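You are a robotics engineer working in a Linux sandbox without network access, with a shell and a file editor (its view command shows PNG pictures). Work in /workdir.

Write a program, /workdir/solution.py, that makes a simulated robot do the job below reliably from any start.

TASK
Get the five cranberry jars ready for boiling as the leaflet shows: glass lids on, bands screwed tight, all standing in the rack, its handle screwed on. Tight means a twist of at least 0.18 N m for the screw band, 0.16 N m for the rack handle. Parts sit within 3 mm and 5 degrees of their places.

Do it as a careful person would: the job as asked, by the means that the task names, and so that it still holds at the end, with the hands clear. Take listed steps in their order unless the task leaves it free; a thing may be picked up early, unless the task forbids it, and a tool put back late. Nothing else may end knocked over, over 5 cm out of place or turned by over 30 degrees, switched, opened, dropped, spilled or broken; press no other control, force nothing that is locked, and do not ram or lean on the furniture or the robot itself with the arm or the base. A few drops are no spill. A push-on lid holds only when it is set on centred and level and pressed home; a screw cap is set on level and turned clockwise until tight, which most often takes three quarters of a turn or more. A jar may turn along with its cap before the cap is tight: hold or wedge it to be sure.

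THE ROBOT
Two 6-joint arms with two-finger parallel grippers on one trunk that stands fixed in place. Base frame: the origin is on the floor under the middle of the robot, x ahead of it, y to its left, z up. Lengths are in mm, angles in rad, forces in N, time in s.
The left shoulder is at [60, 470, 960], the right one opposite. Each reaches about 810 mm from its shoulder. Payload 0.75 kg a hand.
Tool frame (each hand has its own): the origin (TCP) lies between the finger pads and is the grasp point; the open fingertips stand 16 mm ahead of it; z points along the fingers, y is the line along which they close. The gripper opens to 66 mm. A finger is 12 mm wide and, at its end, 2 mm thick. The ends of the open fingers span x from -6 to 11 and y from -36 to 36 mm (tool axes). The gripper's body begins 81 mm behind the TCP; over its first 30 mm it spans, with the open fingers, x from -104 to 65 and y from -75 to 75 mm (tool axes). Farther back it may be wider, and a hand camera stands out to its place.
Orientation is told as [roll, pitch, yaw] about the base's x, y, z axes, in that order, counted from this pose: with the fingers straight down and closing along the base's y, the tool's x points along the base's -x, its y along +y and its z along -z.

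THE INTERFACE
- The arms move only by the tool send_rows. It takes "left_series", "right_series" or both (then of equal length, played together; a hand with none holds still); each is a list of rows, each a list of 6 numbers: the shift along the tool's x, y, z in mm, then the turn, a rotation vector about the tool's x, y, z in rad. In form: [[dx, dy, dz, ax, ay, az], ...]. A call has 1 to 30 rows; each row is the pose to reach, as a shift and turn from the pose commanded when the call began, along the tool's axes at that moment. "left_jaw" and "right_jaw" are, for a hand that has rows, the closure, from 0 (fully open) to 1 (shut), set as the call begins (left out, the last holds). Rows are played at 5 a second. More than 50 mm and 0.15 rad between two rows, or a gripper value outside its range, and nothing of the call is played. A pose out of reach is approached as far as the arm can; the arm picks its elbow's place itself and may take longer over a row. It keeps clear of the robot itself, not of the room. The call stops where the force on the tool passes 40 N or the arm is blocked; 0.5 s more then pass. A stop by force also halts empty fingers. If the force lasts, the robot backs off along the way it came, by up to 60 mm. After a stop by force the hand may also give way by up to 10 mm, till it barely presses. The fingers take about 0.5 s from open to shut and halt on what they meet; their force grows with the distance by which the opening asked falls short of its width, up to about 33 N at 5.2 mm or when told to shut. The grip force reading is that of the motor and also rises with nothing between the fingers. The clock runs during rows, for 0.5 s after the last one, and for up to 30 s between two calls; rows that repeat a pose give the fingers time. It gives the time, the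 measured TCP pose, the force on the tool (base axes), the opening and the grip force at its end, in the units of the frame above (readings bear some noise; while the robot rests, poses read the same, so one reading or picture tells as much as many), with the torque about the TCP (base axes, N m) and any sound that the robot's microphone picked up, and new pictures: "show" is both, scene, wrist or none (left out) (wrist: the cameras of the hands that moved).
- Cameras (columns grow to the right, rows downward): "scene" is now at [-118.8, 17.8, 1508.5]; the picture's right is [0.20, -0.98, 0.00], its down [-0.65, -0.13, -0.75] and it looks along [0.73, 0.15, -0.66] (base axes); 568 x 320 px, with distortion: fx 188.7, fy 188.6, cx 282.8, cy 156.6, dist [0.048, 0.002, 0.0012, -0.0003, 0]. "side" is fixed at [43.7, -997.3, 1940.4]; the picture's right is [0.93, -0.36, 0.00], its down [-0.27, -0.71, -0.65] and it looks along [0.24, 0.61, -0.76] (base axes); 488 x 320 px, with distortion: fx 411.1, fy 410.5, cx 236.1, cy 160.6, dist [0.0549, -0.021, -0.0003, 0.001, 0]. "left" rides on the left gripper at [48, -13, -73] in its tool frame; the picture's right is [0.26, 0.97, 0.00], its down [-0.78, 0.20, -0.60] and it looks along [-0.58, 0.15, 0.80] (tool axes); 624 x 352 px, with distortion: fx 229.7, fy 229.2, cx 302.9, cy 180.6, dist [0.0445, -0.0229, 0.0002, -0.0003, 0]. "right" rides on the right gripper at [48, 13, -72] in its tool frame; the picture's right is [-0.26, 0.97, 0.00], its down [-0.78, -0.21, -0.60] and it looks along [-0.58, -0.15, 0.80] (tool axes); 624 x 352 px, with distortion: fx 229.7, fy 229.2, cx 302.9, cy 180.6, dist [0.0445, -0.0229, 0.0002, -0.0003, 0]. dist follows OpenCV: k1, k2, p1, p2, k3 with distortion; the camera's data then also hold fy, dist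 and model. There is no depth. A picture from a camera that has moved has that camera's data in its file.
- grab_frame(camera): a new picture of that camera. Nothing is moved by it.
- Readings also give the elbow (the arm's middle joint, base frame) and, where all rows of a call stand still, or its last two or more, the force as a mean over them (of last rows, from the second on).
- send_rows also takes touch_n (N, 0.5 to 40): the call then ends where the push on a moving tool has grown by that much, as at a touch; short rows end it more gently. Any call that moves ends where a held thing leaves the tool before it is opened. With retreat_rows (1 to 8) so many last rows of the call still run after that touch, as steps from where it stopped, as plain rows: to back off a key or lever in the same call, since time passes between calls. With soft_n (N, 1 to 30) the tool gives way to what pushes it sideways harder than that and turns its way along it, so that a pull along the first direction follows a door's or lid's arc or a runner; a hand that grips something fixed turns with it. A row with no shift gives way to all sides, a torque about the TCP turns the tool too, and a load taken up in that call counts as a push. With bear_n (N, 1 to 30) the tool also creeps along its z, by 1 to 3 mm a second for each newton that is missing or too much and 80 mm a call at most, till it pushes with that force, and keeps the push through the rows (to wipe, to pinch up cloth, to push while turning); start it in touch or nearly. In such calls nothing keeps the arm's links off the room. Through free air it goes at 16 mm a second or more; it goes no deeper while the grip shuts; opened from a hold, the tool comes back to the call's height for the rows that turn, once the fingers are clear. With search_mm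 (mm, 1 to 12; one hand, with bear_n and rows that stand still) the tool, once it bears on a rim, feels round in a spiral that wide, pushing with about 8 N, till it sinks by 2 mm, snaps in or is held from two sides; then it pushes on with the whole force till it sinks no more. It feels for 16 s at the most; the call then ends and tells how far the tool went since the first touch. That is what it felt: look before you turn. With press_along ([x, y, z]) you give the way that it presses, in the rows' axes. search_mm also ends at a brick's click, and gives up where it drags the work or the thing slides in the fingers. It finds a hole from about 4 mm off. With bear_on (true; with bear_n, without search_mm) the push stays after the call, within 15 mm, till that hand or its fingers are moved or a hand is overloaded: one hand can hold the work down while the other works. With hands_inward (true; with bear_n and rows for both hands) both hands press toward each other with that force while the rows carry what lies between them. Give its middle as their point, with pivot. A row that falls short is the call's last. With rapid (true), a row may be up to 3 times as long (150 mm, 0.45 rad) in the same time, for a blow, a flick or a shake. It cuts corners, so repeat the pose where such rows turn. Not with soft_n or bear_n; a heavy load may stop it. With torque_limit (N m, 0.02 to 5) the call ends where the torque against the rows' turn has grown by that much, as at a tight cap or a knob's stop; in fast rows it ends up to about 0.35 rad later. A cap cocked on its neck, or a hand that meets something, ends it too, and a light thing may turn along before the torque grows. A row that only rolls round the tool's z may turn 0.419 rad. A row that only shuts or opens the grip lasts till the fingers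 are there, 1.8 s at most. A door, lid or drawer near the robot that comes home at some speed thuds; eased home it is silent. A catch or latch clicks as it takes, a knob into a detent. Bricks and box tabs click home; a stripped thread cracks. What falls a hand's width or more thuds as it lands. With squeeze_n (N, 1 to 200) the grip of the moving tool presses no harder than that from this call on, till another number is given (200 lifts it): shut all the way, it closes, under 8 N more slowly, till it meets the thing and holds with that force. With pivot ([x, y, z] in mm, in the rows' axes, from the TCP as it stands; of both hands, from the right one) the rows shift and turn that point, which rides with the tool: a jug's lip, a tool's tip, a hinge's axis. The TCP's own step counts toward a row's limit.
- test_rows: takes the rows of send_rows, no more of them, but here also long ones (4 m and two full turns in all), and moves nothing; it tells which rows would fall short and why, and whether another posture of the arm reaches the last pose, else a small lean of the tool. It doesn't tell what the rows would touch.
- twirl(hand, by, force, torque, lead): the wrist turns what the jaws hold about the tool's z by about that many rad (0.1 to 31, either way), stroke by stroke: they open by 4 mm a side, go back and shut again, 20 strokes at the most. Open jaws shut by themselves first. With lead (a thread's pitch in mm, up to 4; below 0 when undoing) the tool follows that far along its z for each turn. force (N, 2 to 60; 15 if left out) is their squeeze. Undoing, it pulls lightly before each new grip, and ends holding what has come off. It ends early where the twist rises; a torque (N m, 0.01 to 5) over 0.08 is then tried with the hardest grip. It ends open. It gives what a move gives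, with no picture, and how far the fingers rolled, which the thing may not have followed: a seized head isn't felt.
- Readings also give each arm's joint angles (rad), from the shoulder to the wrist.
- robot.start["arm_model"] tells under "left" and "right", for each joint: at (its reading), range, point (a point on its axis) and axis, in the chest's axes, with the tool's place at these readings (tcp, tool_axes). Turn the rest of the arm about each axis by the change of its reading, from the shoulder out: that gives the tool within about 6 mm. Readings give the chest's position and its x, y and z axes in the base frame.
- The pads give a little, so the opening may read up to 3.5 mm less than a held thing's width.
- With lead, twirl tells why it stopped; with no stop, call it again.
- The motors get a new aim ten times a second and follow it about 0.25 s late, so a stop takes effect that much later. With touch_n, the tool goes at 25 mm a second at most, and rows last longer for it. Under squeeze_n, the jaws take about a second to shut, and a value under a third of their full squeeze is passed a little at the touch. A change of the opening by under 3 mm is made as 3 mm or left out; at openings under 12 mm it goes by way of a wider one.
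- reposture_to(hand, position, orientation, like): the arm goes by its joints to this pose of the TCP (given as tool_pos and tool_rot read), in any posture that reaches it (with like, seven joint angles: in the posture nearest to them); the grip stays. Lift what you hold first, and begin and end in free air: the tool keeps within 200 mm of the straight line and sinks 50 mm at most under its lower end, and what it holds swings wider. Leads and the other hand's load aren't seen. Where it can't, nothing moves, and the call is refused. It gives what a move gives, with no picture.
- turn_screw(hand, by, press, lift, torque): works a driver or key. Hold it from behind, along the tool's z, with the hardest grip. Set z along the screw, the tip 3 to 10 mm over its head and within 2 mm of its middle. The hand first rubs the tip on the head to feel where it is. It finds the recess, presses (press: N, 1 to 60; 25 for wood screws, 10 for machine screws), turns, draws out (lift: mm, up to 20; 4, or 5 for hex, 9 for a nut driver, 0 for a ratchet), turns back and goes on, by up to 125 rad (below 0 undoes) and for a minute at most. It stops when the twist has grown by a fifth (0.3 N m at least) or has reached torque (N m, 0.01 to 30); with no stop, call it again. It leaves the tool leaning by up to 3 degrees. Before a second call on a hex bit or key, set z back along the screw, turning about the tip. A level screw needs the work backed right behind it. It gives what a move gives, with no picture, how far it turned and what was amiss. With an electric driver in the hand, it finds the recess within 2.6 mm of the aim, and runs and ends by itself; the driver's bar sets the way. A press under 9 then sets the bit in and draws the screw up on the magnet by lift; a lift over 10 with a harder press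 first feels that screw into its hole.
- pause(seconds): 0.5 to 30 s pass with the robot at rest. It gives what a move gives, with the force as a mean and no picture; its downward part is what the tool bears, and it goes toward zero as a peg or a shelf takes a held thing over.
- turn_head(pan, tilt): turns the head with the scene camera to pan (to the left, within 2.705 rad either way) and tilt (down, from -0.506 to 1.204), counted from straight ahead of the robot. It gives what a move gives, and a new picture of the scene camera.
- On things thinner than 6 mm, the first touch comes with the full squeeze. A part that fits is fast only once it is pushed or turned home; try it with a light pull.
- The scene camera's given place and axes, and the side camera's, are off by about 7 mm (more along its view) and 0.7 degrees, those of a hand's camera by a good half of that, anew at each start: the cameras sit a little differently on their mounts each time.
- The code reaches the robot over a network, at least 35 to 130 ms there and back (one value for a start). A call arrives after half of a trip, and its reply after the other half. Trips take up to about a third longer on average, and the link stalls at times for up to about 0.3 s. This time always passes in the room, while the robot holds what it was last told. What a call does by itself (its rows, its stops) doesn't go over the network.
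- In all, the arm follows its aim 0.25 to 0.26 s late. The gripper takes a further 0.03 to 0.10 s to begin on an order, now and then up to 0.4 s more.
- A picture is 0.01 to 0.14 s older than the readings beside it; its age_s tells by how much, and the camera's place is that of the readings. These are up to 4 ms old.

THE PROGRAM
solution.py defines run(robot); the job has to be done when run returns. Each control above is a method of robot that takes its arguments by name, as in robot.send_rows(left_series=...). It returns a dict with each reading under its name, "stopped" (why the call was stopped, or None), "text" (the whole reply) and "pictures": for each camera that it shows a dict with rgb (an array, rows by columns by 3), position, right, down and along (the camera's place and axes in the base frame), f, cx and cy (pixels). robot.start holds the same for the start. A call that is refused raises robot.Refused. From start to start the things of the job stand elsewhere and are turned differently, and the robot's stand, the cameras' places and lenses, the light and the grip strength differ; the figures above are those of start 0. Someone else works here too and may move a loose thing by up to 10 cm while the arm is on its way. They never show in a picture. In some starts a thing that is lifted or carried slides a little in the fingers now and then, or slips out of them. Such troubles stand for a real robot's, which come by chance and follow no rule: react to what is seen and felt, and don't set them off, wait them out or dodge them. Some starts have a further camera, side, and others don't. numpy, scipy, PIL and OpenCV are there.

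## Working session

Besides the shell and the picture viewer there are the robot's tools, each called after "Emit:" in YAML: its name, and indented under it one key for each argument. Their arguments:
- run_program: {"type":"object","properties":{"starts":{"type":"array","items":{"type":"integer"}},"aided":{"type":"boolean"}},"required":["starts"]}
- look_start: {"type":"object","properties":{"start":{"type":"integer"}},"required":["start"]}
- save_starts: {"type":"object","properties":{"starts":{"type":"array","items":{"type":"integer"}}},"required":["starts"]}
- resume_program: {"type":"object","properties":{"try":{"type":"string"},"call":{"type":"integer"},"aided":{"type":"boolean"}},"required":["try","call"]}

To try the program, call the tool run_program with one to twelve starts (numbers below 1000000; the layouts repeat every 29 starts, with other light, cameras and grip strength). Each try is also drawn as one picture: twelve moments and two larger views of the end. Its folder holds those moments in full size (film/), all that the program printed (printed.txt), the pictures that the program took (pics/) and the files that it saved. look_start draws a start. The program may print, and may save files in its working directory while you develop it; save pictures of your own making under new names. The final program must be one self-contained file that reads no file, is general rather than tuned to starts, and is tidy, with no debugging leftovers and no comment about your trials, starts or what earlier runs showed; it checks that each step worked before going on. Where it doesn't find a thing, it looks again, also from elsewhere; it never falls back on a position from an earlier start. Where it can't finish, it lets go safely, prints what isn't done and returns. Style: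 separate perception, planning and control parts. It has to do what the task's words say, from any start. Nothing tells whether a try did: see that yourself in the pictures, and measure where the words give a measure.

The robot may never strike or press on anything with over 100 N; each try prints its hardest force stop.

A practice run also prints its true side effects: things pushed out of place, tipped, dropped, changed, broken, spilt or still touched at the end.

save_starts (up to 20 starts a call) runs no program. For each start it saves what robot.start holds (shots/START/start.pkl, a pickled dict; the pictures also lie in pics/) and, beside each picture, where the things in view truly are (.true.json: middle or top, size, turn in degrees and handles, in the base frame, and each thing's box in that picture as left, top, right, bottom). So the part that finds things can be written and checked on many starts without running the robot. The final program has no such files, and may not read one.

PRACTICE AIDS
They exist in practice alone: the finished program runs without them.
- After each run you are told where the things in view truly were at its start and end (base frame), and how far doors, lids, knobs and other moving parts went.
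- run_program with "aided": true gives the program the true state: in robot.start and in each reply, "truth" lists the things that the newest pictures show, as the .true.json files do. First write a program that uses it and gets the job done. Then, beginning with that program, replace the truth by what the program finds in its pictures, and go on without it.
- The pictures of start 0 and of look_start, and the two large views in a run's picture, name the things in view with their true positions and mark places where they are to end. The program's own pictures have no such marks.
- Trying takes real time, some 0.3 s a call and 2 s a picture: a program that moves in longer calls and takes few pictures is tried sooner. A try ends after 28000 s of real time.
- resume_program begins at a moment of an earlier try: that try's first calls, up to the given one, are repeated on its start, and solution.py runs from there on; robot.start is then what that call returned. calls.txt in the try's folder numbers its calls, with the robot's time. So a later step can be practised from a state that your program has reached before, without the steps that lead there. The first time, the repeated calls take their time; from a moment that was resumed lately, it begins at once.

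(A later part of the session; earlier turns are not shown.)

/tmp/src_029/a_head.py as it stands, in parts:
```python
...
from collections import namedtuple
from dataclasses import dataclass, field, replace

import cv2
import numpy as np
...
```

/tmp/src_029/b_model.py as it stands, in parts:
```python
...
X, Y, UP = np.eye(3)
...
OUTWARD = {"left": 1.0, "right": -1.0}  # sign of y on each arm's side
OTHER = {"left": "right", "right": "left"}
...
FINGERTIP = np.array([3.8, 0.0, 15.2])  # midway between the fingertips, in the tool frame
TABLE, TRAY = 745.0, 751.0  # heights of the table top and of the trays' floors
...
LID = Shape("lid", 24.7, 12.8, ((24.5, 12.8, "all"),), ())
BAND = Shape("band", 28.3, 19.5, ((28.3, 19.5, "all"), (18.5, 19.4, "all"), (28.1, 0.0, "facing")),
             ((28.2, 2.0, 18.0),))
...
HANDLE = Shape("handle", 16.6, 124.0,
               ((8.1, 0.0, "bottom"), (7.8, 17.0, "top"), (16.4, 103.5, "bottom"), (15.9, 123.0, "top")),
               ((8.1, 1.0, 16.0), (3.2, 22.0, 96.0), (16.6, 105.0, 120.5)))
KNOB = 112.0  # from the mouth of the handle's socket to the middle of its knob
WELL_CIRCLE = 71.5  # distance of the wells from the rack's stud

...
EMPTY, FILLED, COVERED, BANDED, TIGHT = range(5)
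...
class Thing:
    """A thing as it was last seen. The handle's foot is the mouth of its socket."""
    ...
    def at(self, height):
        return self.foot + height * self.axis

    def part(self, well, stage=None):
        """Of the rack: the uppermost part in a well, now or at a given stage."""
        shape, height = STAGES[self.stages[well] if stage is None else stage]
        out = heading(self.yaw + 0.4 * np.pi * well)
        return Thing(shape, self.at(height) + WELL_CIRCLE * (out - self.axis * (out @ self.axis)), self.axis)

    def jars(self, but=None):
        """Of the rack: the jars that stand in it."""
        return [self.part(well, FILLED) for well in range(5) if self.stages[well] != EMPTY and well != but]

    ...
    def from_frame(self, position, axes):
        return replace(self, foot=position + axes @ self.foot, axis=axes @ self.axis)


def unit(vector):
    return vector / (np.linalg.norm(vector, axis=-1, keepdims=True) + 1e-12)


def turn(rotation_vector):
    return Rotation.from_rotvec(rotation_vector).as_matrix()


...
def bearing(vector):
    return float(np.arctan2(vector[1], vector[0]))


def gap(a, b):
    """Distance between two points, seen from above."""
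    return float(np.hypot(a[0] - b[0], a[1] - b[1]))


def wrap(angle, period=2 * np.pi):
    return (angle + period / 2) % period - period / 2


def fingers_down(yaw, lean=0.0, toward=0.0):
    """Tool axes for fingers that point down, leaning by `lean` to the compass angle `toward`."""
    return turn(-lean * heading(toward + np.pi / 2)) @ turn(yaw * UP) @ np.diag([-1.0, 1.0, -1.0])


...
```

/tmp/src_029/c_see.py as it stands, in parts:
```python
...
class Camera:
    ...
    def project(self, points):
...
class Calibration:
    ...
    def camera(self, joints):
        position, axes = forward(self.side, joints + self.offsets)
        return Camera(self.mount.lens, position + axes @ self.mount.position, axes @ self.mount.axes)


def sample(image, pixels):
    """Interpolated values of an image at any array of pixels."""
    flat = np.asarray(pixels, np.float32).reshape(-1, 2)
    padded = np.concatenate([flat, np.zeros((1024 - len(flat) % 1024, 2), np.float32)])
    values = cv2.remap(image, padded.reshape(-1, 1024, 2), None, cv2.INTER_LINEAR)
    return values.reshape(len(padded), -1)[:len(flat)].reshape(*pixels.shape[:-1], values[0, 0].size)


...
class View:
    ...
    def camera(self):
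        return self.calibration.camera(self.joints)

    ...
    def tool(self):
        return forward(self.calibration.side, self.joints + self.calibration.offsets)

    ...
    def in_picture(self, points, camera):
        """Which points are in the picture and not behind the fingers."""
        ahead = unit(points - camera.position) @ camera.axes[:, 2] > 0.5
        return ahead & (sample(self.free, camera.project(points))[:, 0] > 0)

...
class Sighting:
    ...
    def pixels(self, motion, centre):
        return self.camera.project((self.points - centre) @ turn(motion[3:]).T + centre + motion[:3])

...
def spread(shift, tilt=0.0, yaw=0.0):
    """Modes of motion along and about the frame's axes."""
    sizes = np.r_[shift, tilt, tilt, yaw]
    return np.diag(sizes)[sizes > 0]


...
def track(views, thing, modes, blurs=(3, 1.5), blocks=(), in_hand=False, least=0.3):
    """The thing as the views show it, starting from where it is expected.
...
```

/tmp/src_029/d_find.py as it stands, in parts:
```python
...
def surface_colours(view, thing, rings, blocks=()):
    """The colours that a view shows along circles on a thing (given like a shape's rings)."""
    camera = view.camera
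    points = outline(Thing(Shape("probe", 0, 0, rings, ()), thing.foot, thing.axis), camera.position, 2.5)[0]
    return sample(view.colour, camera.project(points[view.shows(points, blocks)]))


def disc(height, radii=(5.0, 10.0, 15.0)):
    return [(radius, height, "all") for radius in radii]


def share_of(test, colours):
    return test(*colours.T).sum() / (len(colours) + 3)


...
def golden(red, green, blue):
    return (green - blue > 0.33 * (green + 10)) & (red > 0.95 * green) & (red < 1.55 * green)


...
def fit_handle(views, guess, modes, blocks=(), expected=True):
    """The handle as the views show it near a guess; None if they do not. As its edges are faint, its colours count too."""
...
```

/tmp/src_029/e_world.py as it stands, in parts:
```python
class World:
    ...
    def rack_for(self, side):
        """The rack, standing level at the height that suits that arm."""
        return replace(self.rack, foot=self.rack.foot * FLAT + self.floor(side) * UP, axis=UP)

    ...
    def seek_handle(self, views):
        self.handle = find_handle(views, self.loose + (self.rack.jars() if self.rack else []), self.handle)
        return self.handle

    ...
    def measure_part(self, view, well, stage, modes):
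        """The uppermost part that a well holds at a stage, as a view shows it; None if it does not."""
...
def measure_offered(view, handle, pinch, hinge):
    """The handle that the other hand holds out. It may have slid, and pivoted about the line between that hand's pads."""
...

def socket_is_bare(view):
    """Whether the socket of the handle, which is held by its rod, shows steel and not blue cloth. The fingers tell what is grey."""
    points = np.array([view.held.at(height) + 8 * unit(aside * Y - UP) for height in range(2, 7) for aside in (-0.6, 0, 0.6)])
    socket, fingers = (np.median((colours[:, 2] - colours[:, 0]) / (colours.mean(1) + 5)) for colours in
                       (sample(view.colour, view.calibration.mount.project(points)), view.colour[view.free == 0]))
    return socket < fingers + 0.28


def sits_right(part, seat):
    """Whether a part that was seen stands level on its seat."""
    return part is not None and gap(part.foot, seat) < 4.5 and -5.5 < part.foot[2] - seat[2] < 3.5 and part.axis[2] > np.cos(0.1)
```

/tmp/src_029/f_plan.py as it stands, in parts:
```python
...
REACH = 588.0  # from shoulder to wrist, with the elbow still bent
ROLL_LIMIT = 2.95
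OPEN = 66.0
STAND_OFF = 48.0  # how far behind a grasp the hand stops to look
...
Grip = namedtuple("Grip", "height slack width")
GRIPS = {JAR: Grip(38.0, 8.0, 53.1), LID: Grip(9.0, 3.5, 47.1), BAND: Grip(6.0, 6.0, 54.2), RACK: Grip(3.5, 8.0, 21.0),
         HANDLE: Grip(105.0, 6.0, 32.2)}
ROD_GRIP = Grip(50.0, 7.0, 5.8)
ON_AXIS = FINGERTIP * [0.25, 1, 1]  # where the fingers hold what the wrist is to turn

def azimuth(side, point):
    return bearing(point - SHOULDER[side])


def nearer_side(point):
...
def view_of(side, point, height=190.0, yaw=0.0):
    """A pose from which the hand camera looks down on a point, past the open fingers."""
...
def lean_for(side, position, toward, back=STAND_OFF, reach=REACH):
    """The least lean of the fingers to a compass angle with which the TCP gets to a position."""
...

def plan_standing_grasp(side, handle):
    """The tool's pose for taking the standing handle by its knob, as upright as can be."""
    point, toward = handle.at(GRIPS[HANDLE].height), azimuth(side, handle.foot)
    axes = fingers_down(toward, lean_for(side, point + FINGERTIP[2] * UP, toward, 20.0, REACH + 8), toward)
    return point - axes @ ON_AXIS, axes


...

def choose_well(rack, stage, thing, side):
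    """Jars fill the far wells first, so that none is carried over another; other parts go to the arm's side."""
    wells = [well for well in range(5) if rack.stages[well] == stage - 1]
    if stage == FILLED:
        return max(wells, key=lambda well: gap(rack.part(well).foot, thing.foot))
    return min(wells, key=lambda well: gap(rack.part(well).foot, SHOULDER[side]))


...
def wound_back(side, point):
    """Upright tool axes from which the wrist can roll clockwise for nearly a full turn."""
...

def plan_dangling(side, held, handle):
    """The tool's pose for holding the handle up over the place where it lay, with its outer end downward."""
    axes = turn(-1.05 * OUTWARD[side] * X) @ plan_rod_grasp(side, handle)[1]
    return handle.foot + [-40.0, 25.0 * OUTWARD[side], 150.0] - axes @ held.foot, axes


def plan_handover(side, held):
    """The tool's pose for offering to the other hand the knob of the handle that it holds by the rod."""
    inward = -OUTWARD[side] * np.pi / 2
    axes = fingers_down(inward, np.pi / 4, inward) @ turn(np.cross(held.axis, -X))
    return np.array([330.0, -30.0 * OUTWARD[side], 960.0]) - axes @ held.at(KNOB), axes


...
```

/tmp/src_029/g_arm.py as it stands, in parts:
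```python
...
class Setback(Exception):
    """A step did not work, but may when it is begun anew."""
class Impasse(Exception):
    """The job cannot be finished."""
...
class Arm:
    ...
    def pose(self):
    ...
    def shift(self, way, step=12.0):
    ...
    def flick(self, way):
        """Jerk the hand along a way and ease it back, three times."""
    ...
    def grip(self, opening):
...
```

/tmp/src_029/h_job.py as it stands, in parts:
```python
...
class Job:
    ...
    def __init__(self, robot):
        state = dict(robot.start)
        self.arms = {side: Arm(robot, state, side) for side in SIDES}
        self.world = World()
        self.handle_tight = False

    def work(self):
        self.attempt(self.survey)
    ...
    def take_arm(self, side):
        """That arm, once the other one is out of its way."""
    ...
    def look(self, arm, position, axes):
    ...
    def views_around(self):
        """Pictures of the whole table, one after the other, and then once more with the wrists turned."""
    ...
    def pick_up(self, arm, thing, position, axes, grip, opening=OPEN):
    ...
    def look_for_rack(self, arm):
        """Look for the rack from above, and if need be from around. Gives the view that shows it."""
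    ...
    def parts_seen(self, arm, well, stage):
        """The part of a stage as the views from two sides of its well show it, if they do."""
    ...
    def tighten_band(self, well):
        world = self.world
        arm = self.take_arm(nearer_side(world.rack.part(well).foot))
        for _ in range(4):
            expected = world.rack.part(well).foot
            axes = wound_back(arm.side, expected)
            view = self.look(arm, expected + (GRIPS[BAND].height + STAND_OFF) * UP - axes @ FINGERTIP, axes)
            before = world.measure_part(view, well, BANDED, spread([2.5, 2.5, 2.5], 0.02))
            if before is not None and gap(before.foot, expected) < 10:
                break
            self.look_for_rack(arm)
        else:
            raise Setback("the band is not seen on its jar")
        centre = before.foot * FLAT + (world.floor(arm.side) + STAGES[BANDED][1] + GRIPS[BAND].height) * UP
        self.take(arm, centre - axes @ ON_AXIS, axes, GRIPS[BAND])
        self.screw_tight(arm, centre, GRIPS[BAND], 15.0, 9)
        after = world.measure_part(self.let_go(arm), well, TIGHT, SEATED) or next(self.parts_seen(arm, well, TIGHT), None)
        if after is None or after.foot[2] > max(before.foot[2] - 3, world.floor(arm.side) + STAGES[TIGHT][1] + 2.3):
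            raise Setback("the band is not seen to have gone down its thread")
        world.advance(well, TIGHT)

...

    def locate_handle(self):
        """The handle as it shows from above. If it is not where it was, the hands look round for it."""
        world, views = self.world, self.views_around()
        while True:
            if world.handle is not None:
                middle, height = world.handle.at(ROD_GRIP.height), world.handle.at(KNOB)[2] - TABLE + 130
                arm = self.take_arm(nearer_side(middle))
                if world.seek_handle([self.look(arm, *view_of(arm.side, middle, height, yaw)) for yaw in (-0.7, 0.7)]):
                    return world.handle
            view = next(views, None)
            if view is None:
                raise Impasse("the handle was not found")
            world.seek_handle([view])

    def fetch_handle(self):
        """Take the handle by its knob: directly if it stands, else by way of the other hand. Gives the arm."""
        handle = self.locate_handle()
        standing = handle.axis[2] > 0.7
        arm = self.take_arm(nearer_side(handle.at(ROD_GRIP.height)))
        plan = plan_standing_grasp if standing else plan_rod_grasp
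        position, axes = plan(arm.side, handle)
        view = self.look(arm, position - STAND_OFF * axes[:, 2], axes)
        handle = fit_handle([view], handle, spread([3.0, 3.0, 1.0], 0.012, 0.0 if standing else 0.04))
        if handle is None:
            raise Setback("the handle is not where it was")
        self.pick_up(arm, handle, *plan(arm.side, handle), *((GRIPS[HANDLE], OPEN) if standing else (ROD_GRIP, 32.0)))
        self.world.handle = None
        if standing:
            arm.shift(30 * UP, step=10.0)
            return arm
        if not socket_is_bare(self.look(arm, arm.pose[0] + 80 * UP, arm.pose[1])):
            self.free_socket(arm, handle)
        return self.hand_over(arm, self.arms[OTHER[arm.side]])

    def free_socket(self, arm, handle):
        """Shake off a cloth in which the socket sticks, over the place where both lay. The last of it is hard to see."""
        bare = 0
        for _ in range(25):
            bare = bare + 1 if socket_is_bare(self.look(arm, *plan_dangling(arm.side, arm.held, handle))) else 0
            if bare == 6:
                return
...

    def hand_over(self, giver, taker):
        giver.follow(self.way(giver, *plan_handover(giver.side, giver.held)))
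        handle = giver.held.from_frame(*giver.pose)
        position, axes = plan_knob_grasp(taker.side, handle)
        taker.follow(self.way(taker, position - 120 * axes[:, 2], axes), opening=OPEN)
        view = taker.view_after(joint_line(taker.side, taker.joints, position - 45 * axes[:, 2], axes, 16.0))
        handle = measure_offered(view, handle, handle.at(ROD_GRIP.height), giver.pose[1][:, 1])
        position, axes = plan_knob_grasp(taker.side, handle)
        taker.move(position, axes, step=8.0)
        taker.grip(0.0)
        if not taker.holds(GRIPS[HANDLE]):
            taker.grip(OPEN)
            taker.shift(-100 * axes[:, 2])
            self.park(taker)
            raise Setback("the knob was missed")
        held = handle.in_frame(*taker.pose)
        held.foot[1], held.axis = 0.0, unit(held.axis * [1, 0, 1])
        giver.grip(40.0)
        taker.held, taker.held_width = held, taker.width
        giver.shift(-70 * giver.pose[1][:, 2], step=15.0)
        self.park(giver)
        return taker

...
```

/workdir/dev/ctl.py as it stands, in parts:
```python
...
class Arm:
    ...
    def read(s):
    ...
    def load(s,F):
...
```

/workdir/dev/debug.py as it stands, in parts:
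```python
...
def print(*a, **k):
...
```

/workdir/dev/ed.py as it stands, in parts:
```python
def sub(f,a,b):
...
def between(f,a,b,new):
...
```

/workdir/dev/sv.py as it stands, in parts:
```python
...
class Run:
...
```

View /workdir/view/a.png

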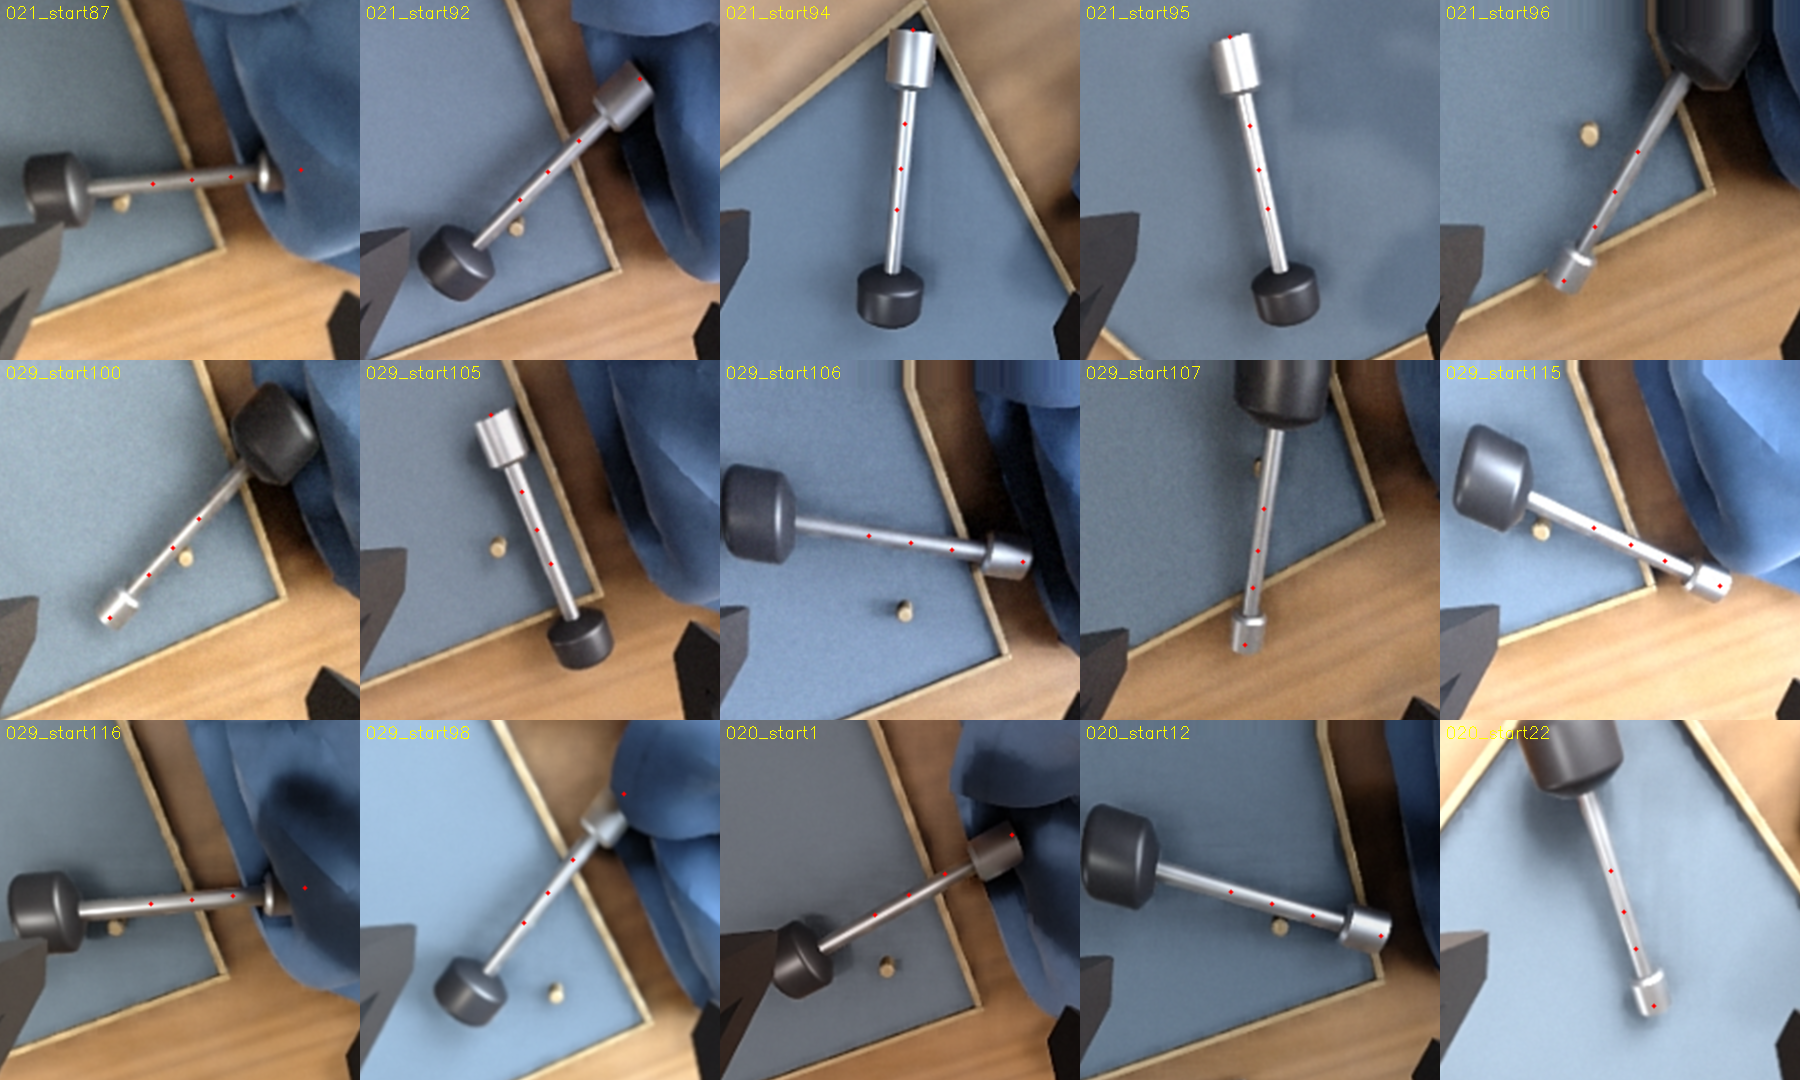

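```bash
cd /workdir; cat src/a_head.py; cat > /tmp/e1.py <<'E'
exec(open('/workdir/dev/ed.py').read())
sub('d_find.py','& (red < 1.55 * green)','& (red < 1.45 * green + 22)')
between('e_world.py','def socket_is_bare(view):','def sits_right','''def blue_tint(view, pixels):
    """How much bluer than the grey fingers a view is at these pixels."""
    here, fingers = ((colours[:, 2] - colours[:, 0]) / (colours.mean(1) + 5)
                     for colours in (sample(view.colour, pixels), view.colour[view.free == 0]))
    return here - np.median(fingers)


def socket_meets_cloth(views, handle):
    """Whether the blue cloth shows round the socket of the lying handle."""
    across = unit(np.cross(handle.axis, UP))
    points = np.array([handle.at(height) + aside * across for height in range(-8, 18, 2) for aside in range(-14, 15, 2)])
    return np.mean([blue_tint(view, view.camera.project(points)) > 0.46 for view in views]) > 0.08


def socket_is_bare(view):
    """Whether the socket of the handle, which is held by its rod, is seen to be free of the cloth."""
    mount = view.calibration.mount
    points = np.array([view.held.at(height) + 8 * unit(aside * Y - UP) for height in range(2, 7) for aside in (-0.6, 0, 0.6)])
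    points = points[view.in_picture(points, mount)]
    return len(points) > 0 and np.median(blue_tint(view, mount.project(points))) < 0.28


''')
sub('f_plan.py','ROD_GRIP = Grip(50.0, 7.0, 5.8)\n','ROD_GRIPS = [Grip(height, 7.0, 5.8) for height in (50.0, 66.0, 36.0)]  # tried in turn, as a peg or a rim may be in the way\n')
between('f_plan.py','def plan_standing_grasp(side, handle):','def choose_well','''def plan_standing_grasp(side, handle, grip):
    """The tool's pose for taking the standing handle by its knob, as upright as can be."""
    point, toward = handle.at(grip.height), azimuth(side, handle.foot)
    axes = fingers_down(toward, lean_for(side, point + FINGERTIP[2] * UP, toward, 20.0, REACH + 8), toward)
    return point - axes @ ON_AXIS, axes


def plan_rod_grasp(side, handle, grip):
    """The tool's pose for taking the lying handle by its rod, with the camera over the socket."""
    point, toward = handle.at(grip.height) - 7.5 * UP, azimuth(side, handle.foot)
    yaw = toward + np.clip(wrap(bearing(handle.axis) - toward), -ROLL_LIMIT, ROLL_LIMIT)
    axes = fingers_down(yaw, lean_for(side, point + FINGERTIP[2] * UP, toward), toward)
    return point - axes @ FINGERTIP, axes


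''')
between('f_plan.py','def plan_dangling(side, held, handle):','def plan_handover','''def plan_dangling(side, held, position, axes):
    """From the pose in which the handle was taken, the pose for holding it up there with its outer end downward."""
    socket, tilted = position + axes @ held.foot, turn(-1.05 * OUTWARD[side] * X) @ axes
    return socket + [-40.0, 25.0 * OUTWARD[side], 150.0] - tilted @ held.foot, tilted


''')
between('h_job.py','    def locate_handle(self):','    def hand_over','''    def locate_handle(self):
        """The handle with two views of it from above. If it is not where it was, the hands look round for it."""
        world, search = self.world, self.views_around()
        while True:
            if world.handle is not None:
                middle, height = world.handle.at(ROD_MIDDLE), world.handle.at(KNOB)[2] - TABLE + 130
                arm = self.take_arm(nearer_side(middle))
                views = [self.look(arm, *view_of(arm.side, middle, height, yaw)) for yaw in (-0.7, 0.7)]
                if world.seek_handle(views):
                    return world.handle, views
            view = next(search, None)
            if view is None:
                raise Impasse("the handle was not found")
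            world.seek_handle([view])

    def fetch_handle(self):
        """Take the handle by its knob: directly if it stands, else by way of the other hand. Gives the arm."""
        handle, views = self.locate_handle()
        arm = self.take_arm(nearer_side(handle.at(ROD_MIDDLE)))
        if handle.axis[2] > 0.7:
            self.take_handle(arm, handle, plan_standing_grasp, GRIPS[HANDLE], OPEN)
            arm.shift(30 * UP, step=10.0)
            return arm
        self.take_handle(arm, handle, plan_rod_grasp, next(self.rod_grips), 32.0)
        dangling = plan_dangling(arm.side, arm.held, *arm.pose)
        arm.shift(60 * UP, step=15.0)
        if socket_meets_cloth(views, handle):
            self.free_socket(arm, dangling)
        return self.hand_over(arm, self.arms[OTHER[arm.side]])

    def take_handle(self, arm, handle, plan, grip, opening):
        """Look at the handle from close by, and take it if it is still there."""
        position, axes = plan(arm.side, handle, grip)
        view = self.look(arm, position - STAND_OFF * axes[:, 2], axes)
        handle = fit_handle([view], handle, spread([3.0, 3.0, 1.0], 0.012, 0.04))
        if handle is None:
            raise Setback("the handle is not where it was")
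        self.pick_up(arm, handle, *plan(arm.side, handle, grip), grip, opening)
        self.world.handle = None

    def free_socket(self, arm, pose):
        """Shake off the cloth, in which the socket may stick, over the place where both lay. The last of it is hard to see."""
        bare = 0
        for _ in range(25):
            bare = bare + 1 if socket_is_bare(self.look(arm, *pose)) else 0
            if bare == 7:
                return
            arm.flick(95 * arm.pose[1] @ arm.held.axis)

''')
sub('h_job.py','''        handle = measure_offered(view, handle, handle.at(ROD_GRIP.height), giver.pose[1][:, 1])
''','''        pinch = handle.at((giver.point(FINGERTIP) - handle.foot) @ handle.axis)
        handle = measure_offered(view, handle, pinch, giver.pose[1][:, 1])
''')
sub('h_job.py','''        self.handle_tight = False

    def work''','''        self.rod_grips = cycle(ROD_GRIPS)
        self.handle_tight = False

    def work''')
sub('b_model.py','''KNOB = 112.0  # from the mouth of the handle's socket to the middle of its knob
''','''ROD_MIDDLE, KNOB = 50.0, 112.0  # from the mouth of the handle's socket to the middles of its rod and its knob
''')
sub('h_job.py','''        arm = self.take_arm(nearer_side(world.rack.part(well).foot))
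        for _ in range(4):
            expected = world.rack.part(well).foot
            axes = wound_back(arm.side, expected)
            view = self.look(arm, expected + (GRIPS[BAND].height + STAND_OFF) * UP - axes @ FINGERTIP, axes)
            before = world.measure_part(view, well, BANDED, spread([2.5, 2.5, 2.5], 0.02))
            if before is not None and gap(before.foot, expected) < 10:
                break
            self.look_for_rack(arm)
''','''        arm, seen_aslant = self.take_arm(nearer_side(world.rack.part(well).foot)), None
        for _ in range(4):
            expected = world.rack.part(well).foot
            axes = wound_back(arm.side, expected)
            view = self.look(arm, expected + (GRIPS[BAND].height + STAND_OFF) * UP - axes @ FINGERTIP, axes)
            before = world.measure_part(view, well, BANDED, spread([2.5, 2.5, 2.5], 0.02)) or seen_aslant
            if before is not None and gap(before.foot, expected) < 10:
                break
            self.look_for_rack(arm)
            seen_aslant = next(self.parts_seen(arm, well, BANDED), None)
''')
sub('a_head.py','from dataclasses import dataclass, field, replace\n','from dataclasses import dataclass, field, replace\nfrom itertools import cycle\n')
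E
python3 /tmp/e1.py; grep -n "ROD_GRIP\b" src/*.py dev/debug.py dev/fake.py; cat dev/debug.py; cat dev/fake.py
```

```text
"""Get five cranberry jars ready for boiling.

In the leaflet's order: the rack is drawn within reach, the jars go into its wells, then come the
glass lids, the screw bands and the handle. The file has four parts: the model of robot and
things, perception, planning and control. Lengths are in mm, angles in rad, in the base frame.
"""
from collections import namedtuple
from dataclasses import dataclass, field, replace

import cv2
import numpy as np
from scipy import ndimage
from scipy.optimize import least_squares
from scipy.spatial.transform import Rotation



# ---------------------------------------------------------------- practice logging only
import pickle as _pk, sys as _sys, time as _tm, traceback as _tb
np.set_printoptions(suppress=True, precision=1, linewidth=250)
_LOG, _F, _T0 = [], [None], _tm.time()
def _note(*a): print(*a, file=_F[0], flush=True)
def _fmt(t):
    if not isinstance(t, Thing): return str(t)
    return '%s %s ax(%.3f %.3f) m%.2f' % (t.shape.name, t.foot.round(1), t.axis[0], t.axis[1], t.match) + (' yaw%.1f' % np.degrees(t.yaw) if t.shape is RACK else '')
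def _stack():
    f, n = _sys._getframe(2), []
    while f is not None and f.f_code.co_name != 'run':
        if f.f_code.co_name not in ('send', 'follow', 'attempt', 'work', '<lambda>', 'nudge', 'view_after', 'wrapped', '<listcomp>', 'logged'): n.append(f.f_code.co_name)
        f = f.f_back
    return '.'.join(n[::-1])
class _Spy:
    def __init__(s, r): s.r, s.start, s.Refused = r, r.start, r.Refused; _LOG.append(('start', {}, r.start))
    def send_rows(s, **kw):
        tag = _stack()
        try: rep = s.r.send_rows(**kw)
        except s.Refused as e: _note('REFUSED', tag, e); raise
        _LOG.append((tag, kw, rep)); return rep
def _wrap(owner, name, show):
    fn = getattr(owner, name) if owner is not None else globals()[name]
    def wrapped(*a, **k):
        r = fn(*a, **k); show(r, *a, **k); return r
    setattr(owner, name, wrapped) if owner is not None else globals().__setitem__(name, wrapped)
_send = Arm.send
def logged(s, commands, opening=None, **o):
    n = len(_LOG)
    try: return _send(s, commands, opening, **o)
    finally:
        if len(_LOG) > n:
            p, R = s.pose; st = s.state; h = s.side
            _note('%d %s t%.0f(%.0f) %s n%d' % (len(_LOG) - 1, h[0], st['clock'], _tm.time() - _T0, _LOG[-1][0], len(commands)), 'tip', p + R @ FINGERTIP, 'z(%.3f %.3f) q6 %.2f' % (R[0, 2], R[1, 2], s.readings[5]),
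                  'F', np.array(st[h + '_wrist_force']).round(), 'Tz', st[h + '_wrist_torque'][2], 'w', s.width, 'PIC' if o.get('show') else '', 'STOP ' + st['stopped'] if st['stopped'] else '')
Arm.send = logged
def _truth(t, view=None):
    tr = _LOG[-1][2].get('truth')
    if not tr or t is None or t.shape is HANDLE: return ''
    c = [x for x in tr if x['name'].endswith(t.shape.name)]
    if not c: return ''
    x = min(c, key=lambda x: gap(x['centre'], t.foot)); return '| true %s tilt %s' % (x['centre'], x['tilt'])
_wrap(World, 'survey', lambda r, w, v: _note('  SURVEY', [(s, (c.offsets * 1000).round()) for s, c in {x.calibration.side: x.calibration for x in v}.items()], *['\n    ' + _fmt(t) for t in w.loose + [w.rack, w.handle]]))
_wrap(World, 'measure', lambda r, w, v, t: _note('    measure', _fmt(r), _truth(r)))
_wrap(World, 'follow_rack', lambda r, w, *a: _note('    rack', r, _fmt(w.rack), _truth(w.rack)))
_wrap(World, 'measure_part', lambda r, w, v, well, stage, *a: _note('    part', well, _fmt(r), 'rel', None if r is None else r.foot - w.rack.part(well, stage).foot, _truth(r)))
_wrap(World, 'seek_handle', lambda r, *a: _note('    handle', _fmt(r)))
_wrap(None, 'measure_held', lambda r, v, h: _note('    held', _fmt(h), '->', _fmt(r), _truth(r.from_frame(*v[-1].tool)), 'est', r.from_frame(*v[-1].tool).at(r.shape.height / 2)))
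_wrap(None, 'calibrate_mount', lambda r, c, v: _note('    mount', c.side, c.mount.position, round(r, 2)))
_wrap(Arm, 'lower', lambda r, s, l, t, *a, **k: _note('    lower off', s.point(l) - t))
_wrap(Arm, 'stroke', lambda r, *a: _note('    stroke', r))
_wrap(Arm, 'wrench', lambda r, *a: _note('    wrench', r))
_STATES, _attempt = {}, Job.attempt
def _plain(t): return None if t is None else (t.shape.name, t.foot.tolist(), t.axis.tolist(), float(t.yaw), t.stages)
def attempt(job, step, *a):
    w = job.world; _note('STEP', len(_LOG) - 1, step.__name__, *[getattr(x, 'side', x) for x in a])
    _STATES[len(_LOG) - 1] = dict(loose=[_plain(t) for t in w.loose], rack=_plain(w.rack), handle=_plain(w.handle), arms={h: dict(lens=[x.tolist() for x in m.calibration.mount.lens],
        p=m.calibration.mount.position.tolist(), R=m.calibration.mount.axes.tolist(), o=m.calibration.offsets.tolist(), lag=m.lag.tolist()) for h, m in job.arms.items()})
    return _attempt(job, step, *a)
Job.attempt = attempt
_run, _print = run, print
def print(*a, **k):
    _print(*a, **k)
    if 'file' not in k: _print('!!', *a, file=_F[0], flush=True)
def run(robot):
    _F[0] = open(type(robot).__dict__.get('trace', 'trace.txt'), 'w')
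    try: _run(_Spy(robot))
    except Exception: _note(_tb.format_exc()); raise
    finally:
        if 'trace' not in type(robot).__dict__: _pk.dump(_LOG, open('log.pkl', 'wb')); _pk.dump(_STATES, open('states.pkl', 'wb'))
_wrap(None, 'socket_is_bare', lambda r, v: _note('    bare', r))
"""kinematic smoke test: ideal robot, perception stubbed by truth of shots/N"""
import sys; exec(open('/workdir/dev/load.py').read()); exec(open('/workdir/dev/debug.py').read())
class Fake:
    class Refused(Exception): pass
    trace='/tmp/fake_trace.txt'
    def __init__(s,n,handle):
        s.start=pickle.load(open(f'/workdir/shots/{n}/start.pkl','rb')); T={}
        for f in glob.glob(f'/workdir/shots/{n}/**/*.true.json',recursive=True):
            j=json.load(open(f)); j=j if isinstance(j,list) else [v for v in j.values() if isinstance(v,list)][0]
            for t in truths({'truth':[x for x in j if x['name'].split()[-1] in('jar','lid','band','rack')]}): T[(t.shape.name,)+tuple(t.foot[:2].round())]=t
        s.things=list(T.values()); s.handle=handle; s.q={h:read_joints(s.start,h) for h in SIDES}; s.c={h:s.q[h]-sag(s.q[h]) for h in SIDES}; s.w={h:66. for h in SIDES}; s.t=0; s.roll=0; s.worst=[]; s.bend=(9,0); s.pics=0
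    def send_rows(s,**k):
        h='left' if 'left_series' in k else 'right'; rows=np.array(k[h+'_series']); assert 1<=len(rows)<=30,len(rows); p0,R0=forward(h,s.c[h]); prev=np.zeros(6); stop=None
        f=sys._getframe(); L={}
        while f: L.setdefault(f.f_code.co_name,f.f_locals); f=f.f_back
        if h+'_jaw' in k:
            j=k[h+'_jaw']; assert 0<=j<=1
            s.w[h]=66*(1-j) if j<1 else L['take']['grip'].width if 'take' in L else 32.2 if 'hand_over' in L else L['regrip']['grip'].width
        for r in rows:
            d=turn_of(turn(prev[3:]).T@turn(r[3:])); pure=np.abs(d[:2]).max()<1e-4 and np.abs(r[:3]-prev[:3]).max()<1e-2
            if np.linalg.norm(r[:3]-prev[:3])>50 or np.linalg.norm(r[3:]-prev[3:])>(.419 if pure else .15): raise s.Refused('row limit %s %s'%(r-prev,d))
            prev=r; c=inverse(h,p0+R0@r[:3],R0@turn(r[3:])); c[5]=s.c[h][5]+wrap(c[5]-s.c[h][5]); dq=abs(c[5]-s.c[h][5]); s.c[h]=c; s.t+=.2; s.bend=min(s.bend,(round(c[4],2),len(_LOG)))
            assert np.linalg.norm(forward(h,c)[0]-p0-R0@r[:3])<.5,'reach'; assert abs(c[5])<3.04 and c[4]<2.19 and -1.8<c[1]<1.2 and c[2]<3.1,c
            x=c+sag(s.q[h]); b=friction(s.q[h]); q=np.clip(s.q[h],x-b,x+b)
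            if 'stroke' in L or 'press' in L or 'relax' in L or ('hoist' in L and 'insert' not in L and 'set_handle' in L): q[:5]=s.q[h][:5]
            s.q[h]=q
            if 'torque_limit' in k:
                s.roll+=dq
                if s.roll>(8 if s.w[h]>40 else 19): stop='the torque grew'; s.c[h]=s.q[h].copy(); break
        if 'let_go' in L and 'set_handle' not in L: s.roll=0
        s.t+=.7; o={'clock':s.t,'stopped':stop,'pictures':s.start['pictures']}; s.pics+='show' in k
        for h in SIDES:
            p,R=forward(h,s.q[h]); o.update({h+'_tool_pos':p,h+'_tool_rot':Rotation.from_matrix(R@fingers_down(0)).as_euler('xyz'),h+'_joint angles':np.insert(s.q[h],2,0),h+'_grip_width':s.w[h],h+'_wrist_force':[0,0,0],h+'_wrist_torque':[0,0,.4*('wrench' in L and 'roll' in L and 'torque_limit' not in k)]})
        return o
def track(views,t,*a,**k): return replace(t,match=.9)
def looks_right(v,t): return t is not None
unmistakable=looks_right
def detect(*a): return []
def calibrate_mount(*a): return 1
def find_handle(*a): return F.handle
def fit_handle(v,h,*a): return h
def sv(w,views): w.loose=[t for t in F.things if t.shape is not RACK]; w.rack=[t for t in F.things if t.shape is RACK][0]; w.handle=F.handle
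World.survey=sv
_e=easiest
def easiest(side,poses,opening,ob):
    r=_e(side,poses,opening,ob)
    if r is not None: F.worst.append((round(clearance(r[0]+hand_points(opening)@r[1].T,ob)),round(float(np.arccos(min(1,-r[1][2,2]))),2)))
    return r
for n in map(int,sys.argv[1:]):
    a=n*1.3; ax=unit(heading(a)+.07*UP); H=Thing(HANDLE,np.array([625,480,751.])) if n%5==2 else Thing(HANDLE,np.array([640,520,764.])-62*ax,ax)
    F=Fake(n,H); print(n,''.join(sorted(t.shape.name[0] for t in F.things)),end=' ',file=sys.stdout); t=time.time()
    try: run(F)
    except Exception as e: _tb.print_exc(limit=-4)
    _print('   sim %.0f s, calls %d, pics %d, cpu %.1f'%(F.t,len(_LOG),F.pics,time.time()-t),'bend',F.bend,'min clr',min(F.worst or [0]),'max lean',max([w[1] for w in F.worst] or [0])); _LOG.clear()
```

```bash
cd /workdir; for g in 0 1 2; do G=$g timeout 150 python3 dev/fake.py 0 1 3 4 2>&1 | cut -c1-200; done
```

```text
Traceback (most recent call last):
  File "<string>", line 32, in logged
  File "/workdir/src/g_arm.py", line 94, in send
    self.state.update(self.robot.send_rows(**options))
                      ~~~~~~~~~~~~~~~~~~~~^^^^^^^^^^^
  File "<string>", line 21, in send_rows
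  File "/workdir/dev/fake.py", line 23, in send_rows
    assert np.linalg.norm(forward(h,c)[0]-p0-R0@r[:3])<.5,'reach'; assert abs(c[5])<3.04 and c[4]<2.19 and -1.8<c[1]<1.2 and c[2]<3.1,c
                                                                          ^^^^^^^^^^^^^^^^^^^^^^^^^^^^^^^^^^^^^^^^^^^^^^^^^^^^^^^^^^^
AssertionError: [-0.5  1.3  0.5  0.9  1.8  0.9]
0 bbbbbjjjjjlllllr Done: five closed jars stand in the rack, and its handle is on.
   sim 851 s, calls 429, pics 88, cpu 6.5 bend (np.float64(0.56), 97) min clr (12, 0.0) max lean 0.5
1 bbbbbjjjjjlllllr    sim 684 s, calls 345, pics 76, cpu 5.5 bend (np.float64(0.56), 88) min clr (12, 0.0) max lean 0.5
3 bbbbbjjjjjlllllr Done: five closed jars stand in the rack, and its handle is on.
   sim 858 s, calls 430, pics 88, cpu 6.2 bend (np.float64(0.42), 181) min clr (11, 0.5) max lean 0.5
4 bbbbbjjjjjlllllr Done: five closed jars stand in the rack, and its handle is on.
   sim 834 s, calls 420, pics 86, cpu 6.1 bend (np.float64(0.56), 97) min clr (12, 0.0) max lean 0.5
Traceback (most recent call last):
  File "<string>", line 32, in logged
  File "/workdir/src/g_arm.py", line 94, in send
    self.state.update(self.robot.send_rows(**options))
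                      ~~~~~~~~~~~~~~~~~~~~^^^^^^^^^^^
  File "<string>", line 21, in send_rows
  File "/workdir/dev/fake.py", line 23, in send_rows
    assert np.linalg.norm(forward(h,c)[0]-p0-R0@r[:3])<.5,'reach'; assert abs(c[5])<3.04 and c[4]<2.19 and -1.8<c[1]<1.2 and c[2]<3.1,c
                                                                          ^^^^^^^^^^^^^^^^^^^^^^^^^^^^^^^^^^^^^^^^^^^^^^^^^^^^^^^^^^^
AssertionError: [-0.5  1.3  0.5  0.9  1.8  0.9]
0 bbbbbjjjjjlllllr Done: five closed jars stand in the rack, and its handle is on.
   sim 851 s, calls 429, pics 88, cpu 6.6 bend (np.float64(0.56), 97) min clr (12, 0.0) max lean 0.5
1 bbbbbjjjjjlllllr    sim 684 s, calls 345, pics 76, cpu 5.5 bend (np.float64(0.56), 88) min clr (12, 0.0) max lean 0.5
3 bbbbbjjjjjlllllr Done: five closed jars stand in the rack, and its handle is on.
   sim 860 s, calls 431, pics 88, cpu 6.3 bend (np.float64(0.42), 181) min clr (11, 0.5) max lean 0.5
4 bbbbbjjjjjlllllr Done: five closed jars stand in the rack, and its handle is on.
   sim 834 s, calls 420, pics 86, cpu 6.2 bend (np.float64(0.56), 97) min clr (12, 0.0) max lean 0.5
Traceback (most recent call last):
  File "<string>", line 32, in logged
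  File "/workdir/src/g_arm.py", line 94, in send
    self.state.update(self.robot.send_rows(**options))
                      ~~~~~~~~~~~~~~~~~~~~^^^^^^^^^^^
  File "<string>", line 21, in send_rows
  File "/workdir/dev/fake.py", line 23, in send_rows
    assert np.linalg.norm(forward(h,c)[0]-p0-R0@r[:3])<.5,'reach'; assert abs(c[5])<3.04 and c[4]<2.19 and -1.8<c[1]<1.2 and c[2]<3.1,c
                                                                          ^^^^^^^^^^^^^^^^^^^^^^^^^^^^^^^^^^^^^^^^^^^^^^^^^^^^^^^^^^^
AssertionError: [-0.4  1.3  0.5  0.9  1.8  0.9]
0 bbbbbjjjjjlllllr Done: five closed jars stand in the rack, and its handle is on.
   sim 851 s, calls 429, pics 88, cpu 6.5 bend (np.float64(0.56), 97) min clr (12, 0.0) max lean 0.5
1 bbbbbjjjjjlllllr    sim 684 s, calls 345, pics 76, cpu 5.6 bend (np.float64(0.56), 88) min clr (12, 0.0) max lean 0.5
3 bbbbbjjjjjlllllr Done: five closed jars stand in the rack, and its handle is on.
   sim 858 s, calls 430, pics 88, cpu 6.2 bend (np.float64(0.42), 181) min clr (11, 0.5) max lean 0.5
4 bbbbbjjjjjlllllr Done: five closed jars stand in the rack, and its handle is on.
   sim 833 s, calls 420, pics 86, cpu 6.2 bend (np.float64(0.56), 97) min clr (12, 0.0) max lean 0.5
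```

```bash
cd /workdir; sed -i '/least_squares/d' src/a_head.py; python3 -c "
import pickle
s=pickle.load(open('shots/0/start.pkl','rb')); print([j['range'] for j in s['arm_model']['left']['joints']] if 'joints' in s['arm_model']['left'] else s['arm_model']['left'])"
cat > dev/t92.py <<'E'
exec(open('/workdir/dev/sv.py').read())
import glob
old=lambda r,g,b:(g - b > 0.33 * (g + 10)) & (r > 0.95 * g) & (r < 1.55 * g)
for d in sorted(glob.glob('/workdir/runs/029_start*'))+sorted(glob.glob('/workdir/runs/021_start9*')):
    R=Run(d.split('/')[-1]); lid=[]
    for i,e in enumerate(R.L):
        if i==0 or not e[1].get('pictures') or not ('aim_at_well' in e[0] or 'bring_part.let_go'==e[0]) or i>420: continue
        w=R.world(i); v=R.view(i); side=v.calibration.side
        if 'aim' in e[0]:
            if min(w.rack.stages)!=COVERED: continue
            v.held=Thing(BAND,np.array([3.8,0,21.]),-UP)
        elif min(w.rack.stages)!=FILLED: continue
        for k,st in enumerate(w.rack.stages):
            if (st!=COVERED and 'aim' in e[0]) or gap(w.rack.part(k).foot,v.tool[0])>(70 if 'aim' in e[0] else 35): continue
            f=track([v],w.rack_for(side).part(k,COVERED),spread([2.5,2.5,2.5]),(3,1.5),w.rack.jars(but=k),least=.5)
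            if f is None: continue
            c=surface_colours(v,f,disc(LID.height,(21.,))); lid.append((share_of(old,c),share_of(golden,c)))
    if lid: print(R.name,'lid',*['%.2f/%.2f'%x for x in lid])
E
timeout 500 python3 dev/t92.py
```

```text
{'at': [0.86935, 0.08831, 0.00017, 1.40482, 0.00017, 1.66906, 0.86603], 'range': [[-3.05433, 3.05433], [-1.81514, 1.22173], [0.0, 0.0], [0.03491, 3.10669], [-3.05433, 3.05433], [-1.8326, 2.19911], [-3.05433, 3.05433]], 'point': [[60.0, 470.0, -48.0], [60.0, 470.0, 0.0], [60.0, 470.0, 0.0], [115.3, 404.5, 293.6], [244.0, 252.2, 309.1], [308.3, 176.0, 316.9], [306.9, 177.6, 212.1]], 'axis': [[0.0, 0.0, -1.0], [0.7639, 0.6453, 0.0], [0.0, 0.0, 0.0], [0.7639, 0.6453, 0.0], [-0.6433, 0.7616, -0.0776], [0.764, 0.6453, -0.0002], [0.0134, -0.0156, 0.9998]], 'slides': [False, False, False, False, False, False, False], 'tcp': [305.7, 179.1, 117.1], 'tool_axes': [[-0.9999, 0.0024, 0.0127], [0.0026, 0.9999, 0.0155], [-0.0126, 0.0156, -0.9998]]}
029_start100 lid 0.00/0.00 0.00/0.00 0.00/0.00 0.00/0.00 0.00/0.00 0.00/0.00 0.00/0.00 0.00/0.00 0.00/0.00 0.00/0.00
029_start105 lid 0.00/0.00 0.00/0.00 0.00/0.00 0.00/0.00 0.00/0.00 0.00/0.00 0.00/0.00 0.00/0.00 0.00/0.00 0.00/0.00
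029_start106 lid 0.00/0.00 0.00/0.00 0.00/0.00 0.00/0.00 0.00/0.00 0.00/0.00 0.00/0.00 0.00/0.00 0.00/0.00 0.00/0.00
029_start107 lid 0.00/0.00 0.00/0.00 0.00/0.00 0.00/0.00 0.00/0.00 0.00/0.00 0.00/0.00 0.00/0.00 0.00/0.00 0.00/0.00
029_start112 lid 0.00/0.00 0.00/0.00 0.00/0.00 0.00/0.00 0.00/0.00 0.00/0.00 0.00/0.00 0.00/0.00 0.00/0.00 0.00/0.00
029_start115 lid 0.00/0.00 0.00/0.00 0.00/0.00 0.00/0.00 0.00/0.00 0.00/0.00 0.00/0.00 0.00/0.00
029_start116 lid 0.00/0.00 0.00/0.00 0.00/0.00 0.00/0.00 0.00/0.00 0.00/0.00 0.00/0.00 0.00/0.00 0.00/0.00 0.00/0.00
029_start98 lid 0.00/0.00 0.00/0.00 0.00/0.00 0.00/0.00 0.00/0.00 0.00/0.00 0.00/0.00 0.00/0.00 0.00/0.00 0.00/0.00
021_start91 lid 0.00/0.00 0.00/0.00 0.00/0.00 0.00/0.00 0.00/0.00 0.00/0.00 0.00/0.00 0.00/0.00 0.00/0.00 0.00/0.00
021_start92 lid 0.00/0.00 0.00/0.00 0.00/0.00 0.00/0.00 0.00/0.00 0.00/0.00 0.00/0.00 0.00/0.00 0.00/0.00 0.00/0.00 0.00/0.00 0.00/0.00 0.00/0.00 0.00/0.00 0.00/0.00
021_start93 lid 0.00/0.00 0.00/0.00 0.00/0.00 0.00/0.00 0.00/0.00 0.00/0.00 0.00/0.00 0.00/0.00 0.00/0.00 0.00/0.00
021_start94 lid 0.00/0.00 0.00/0.00 0.00/0.00 0.00/0.00 0.00/0.00 0.00/0.00 0.00/0.00 0.00/0.00 0.00/0.00 0.00/0.00
021_start95 lid 0.00/0.00 0.00/0.00 0.00/0.00 0.00/0.00 0.00/0.00 0.00/0.00 0.00/0.00 0.00/0.00 0.00/0.00 0.00/0.00
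021_start96 lid 0.00/0.00 0.00/0.00 0.00/0.00 0.00/0.00 0.00/0.00 0.00/0.00 0.00/0.00 0.00/0.00 0.00/0.00 0.00/0.00
021_start97 lid 0.00/0.00
```

```bash
cd /workdir; cat > /tmp/e2.py <<'E'
exec(open('/workdir/dev/ed.py').read())
between('f_plan.py','def plan_dangling(','def plan_handover','''def plan_dangling(held, position, axes):
    """From the pose in which the handle was taken, the pose for holding it up there with its socket downward."""
    handle = held.from_frame(position, axes)
    knob_side = np.sign(handle.axis[1])
    tilted = turn(1.05 * knob_side * X) @ axes
    return handle.foot + [-40.0, -25.0 * knob_side, 150.0] - tilted @ held.foot, tilted


''')
sub('h_job.py','plan_dangling(arm.side, arm.held, *arm.pose)','plan_dangling(arm.held, *arm.pose)')
E
python3 /tmp/e2.py; sh dev/build.sh d; G=0 timeout 250 python3 dev/fake.py 1 5 6 8 9 2>&1 | cut -c1-200
```

```text
1903 solution.py
1 bbbbbjjjjjlllllr Done: five closed jars stand in the rack, and its handle is on.
   sim 854 s, calls 429, pics 88, cpu 6.6 bend (np.float64(0.56), 88) min clr (12, 0.0) max lean 0.5
5 bbbbbjjjjjlllllr Done: five closed jars stand in the rack, and its handle is on.
   sim 831 s, calls 420, pics 86, cpu 6.3 bend (np.float64(0.56), 88) min clr (12, 0.0) max lean 0.5
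6 bbbbbjjjjjlllllr Done: five closed jars stand in the rack, and its handle is on.
   sim 857 s, calls 431, pics 88, cpu 6.6 bend (np.float64(0.41), 171) min clr (12, 0.0) max lean 0.5
8 bbbbbjjjjjlllllr Done: five closed jars stand in the rack, and its handle is on.
   sim 857 s, calls 430, pics 88, cpu 6.6 bend (np.float64(0.48), 97) min clr (12, 0.0) max lean 0.56
9 bbbbbjjjjjlllllr Done: five closed jars stand in the rack, and its handle is on.
   sim 856 s, calls 431, pics 88, cpu 6.5 bend (np.float64(0.58), 97) min clr (12, 0.0) max lean 0.48
```

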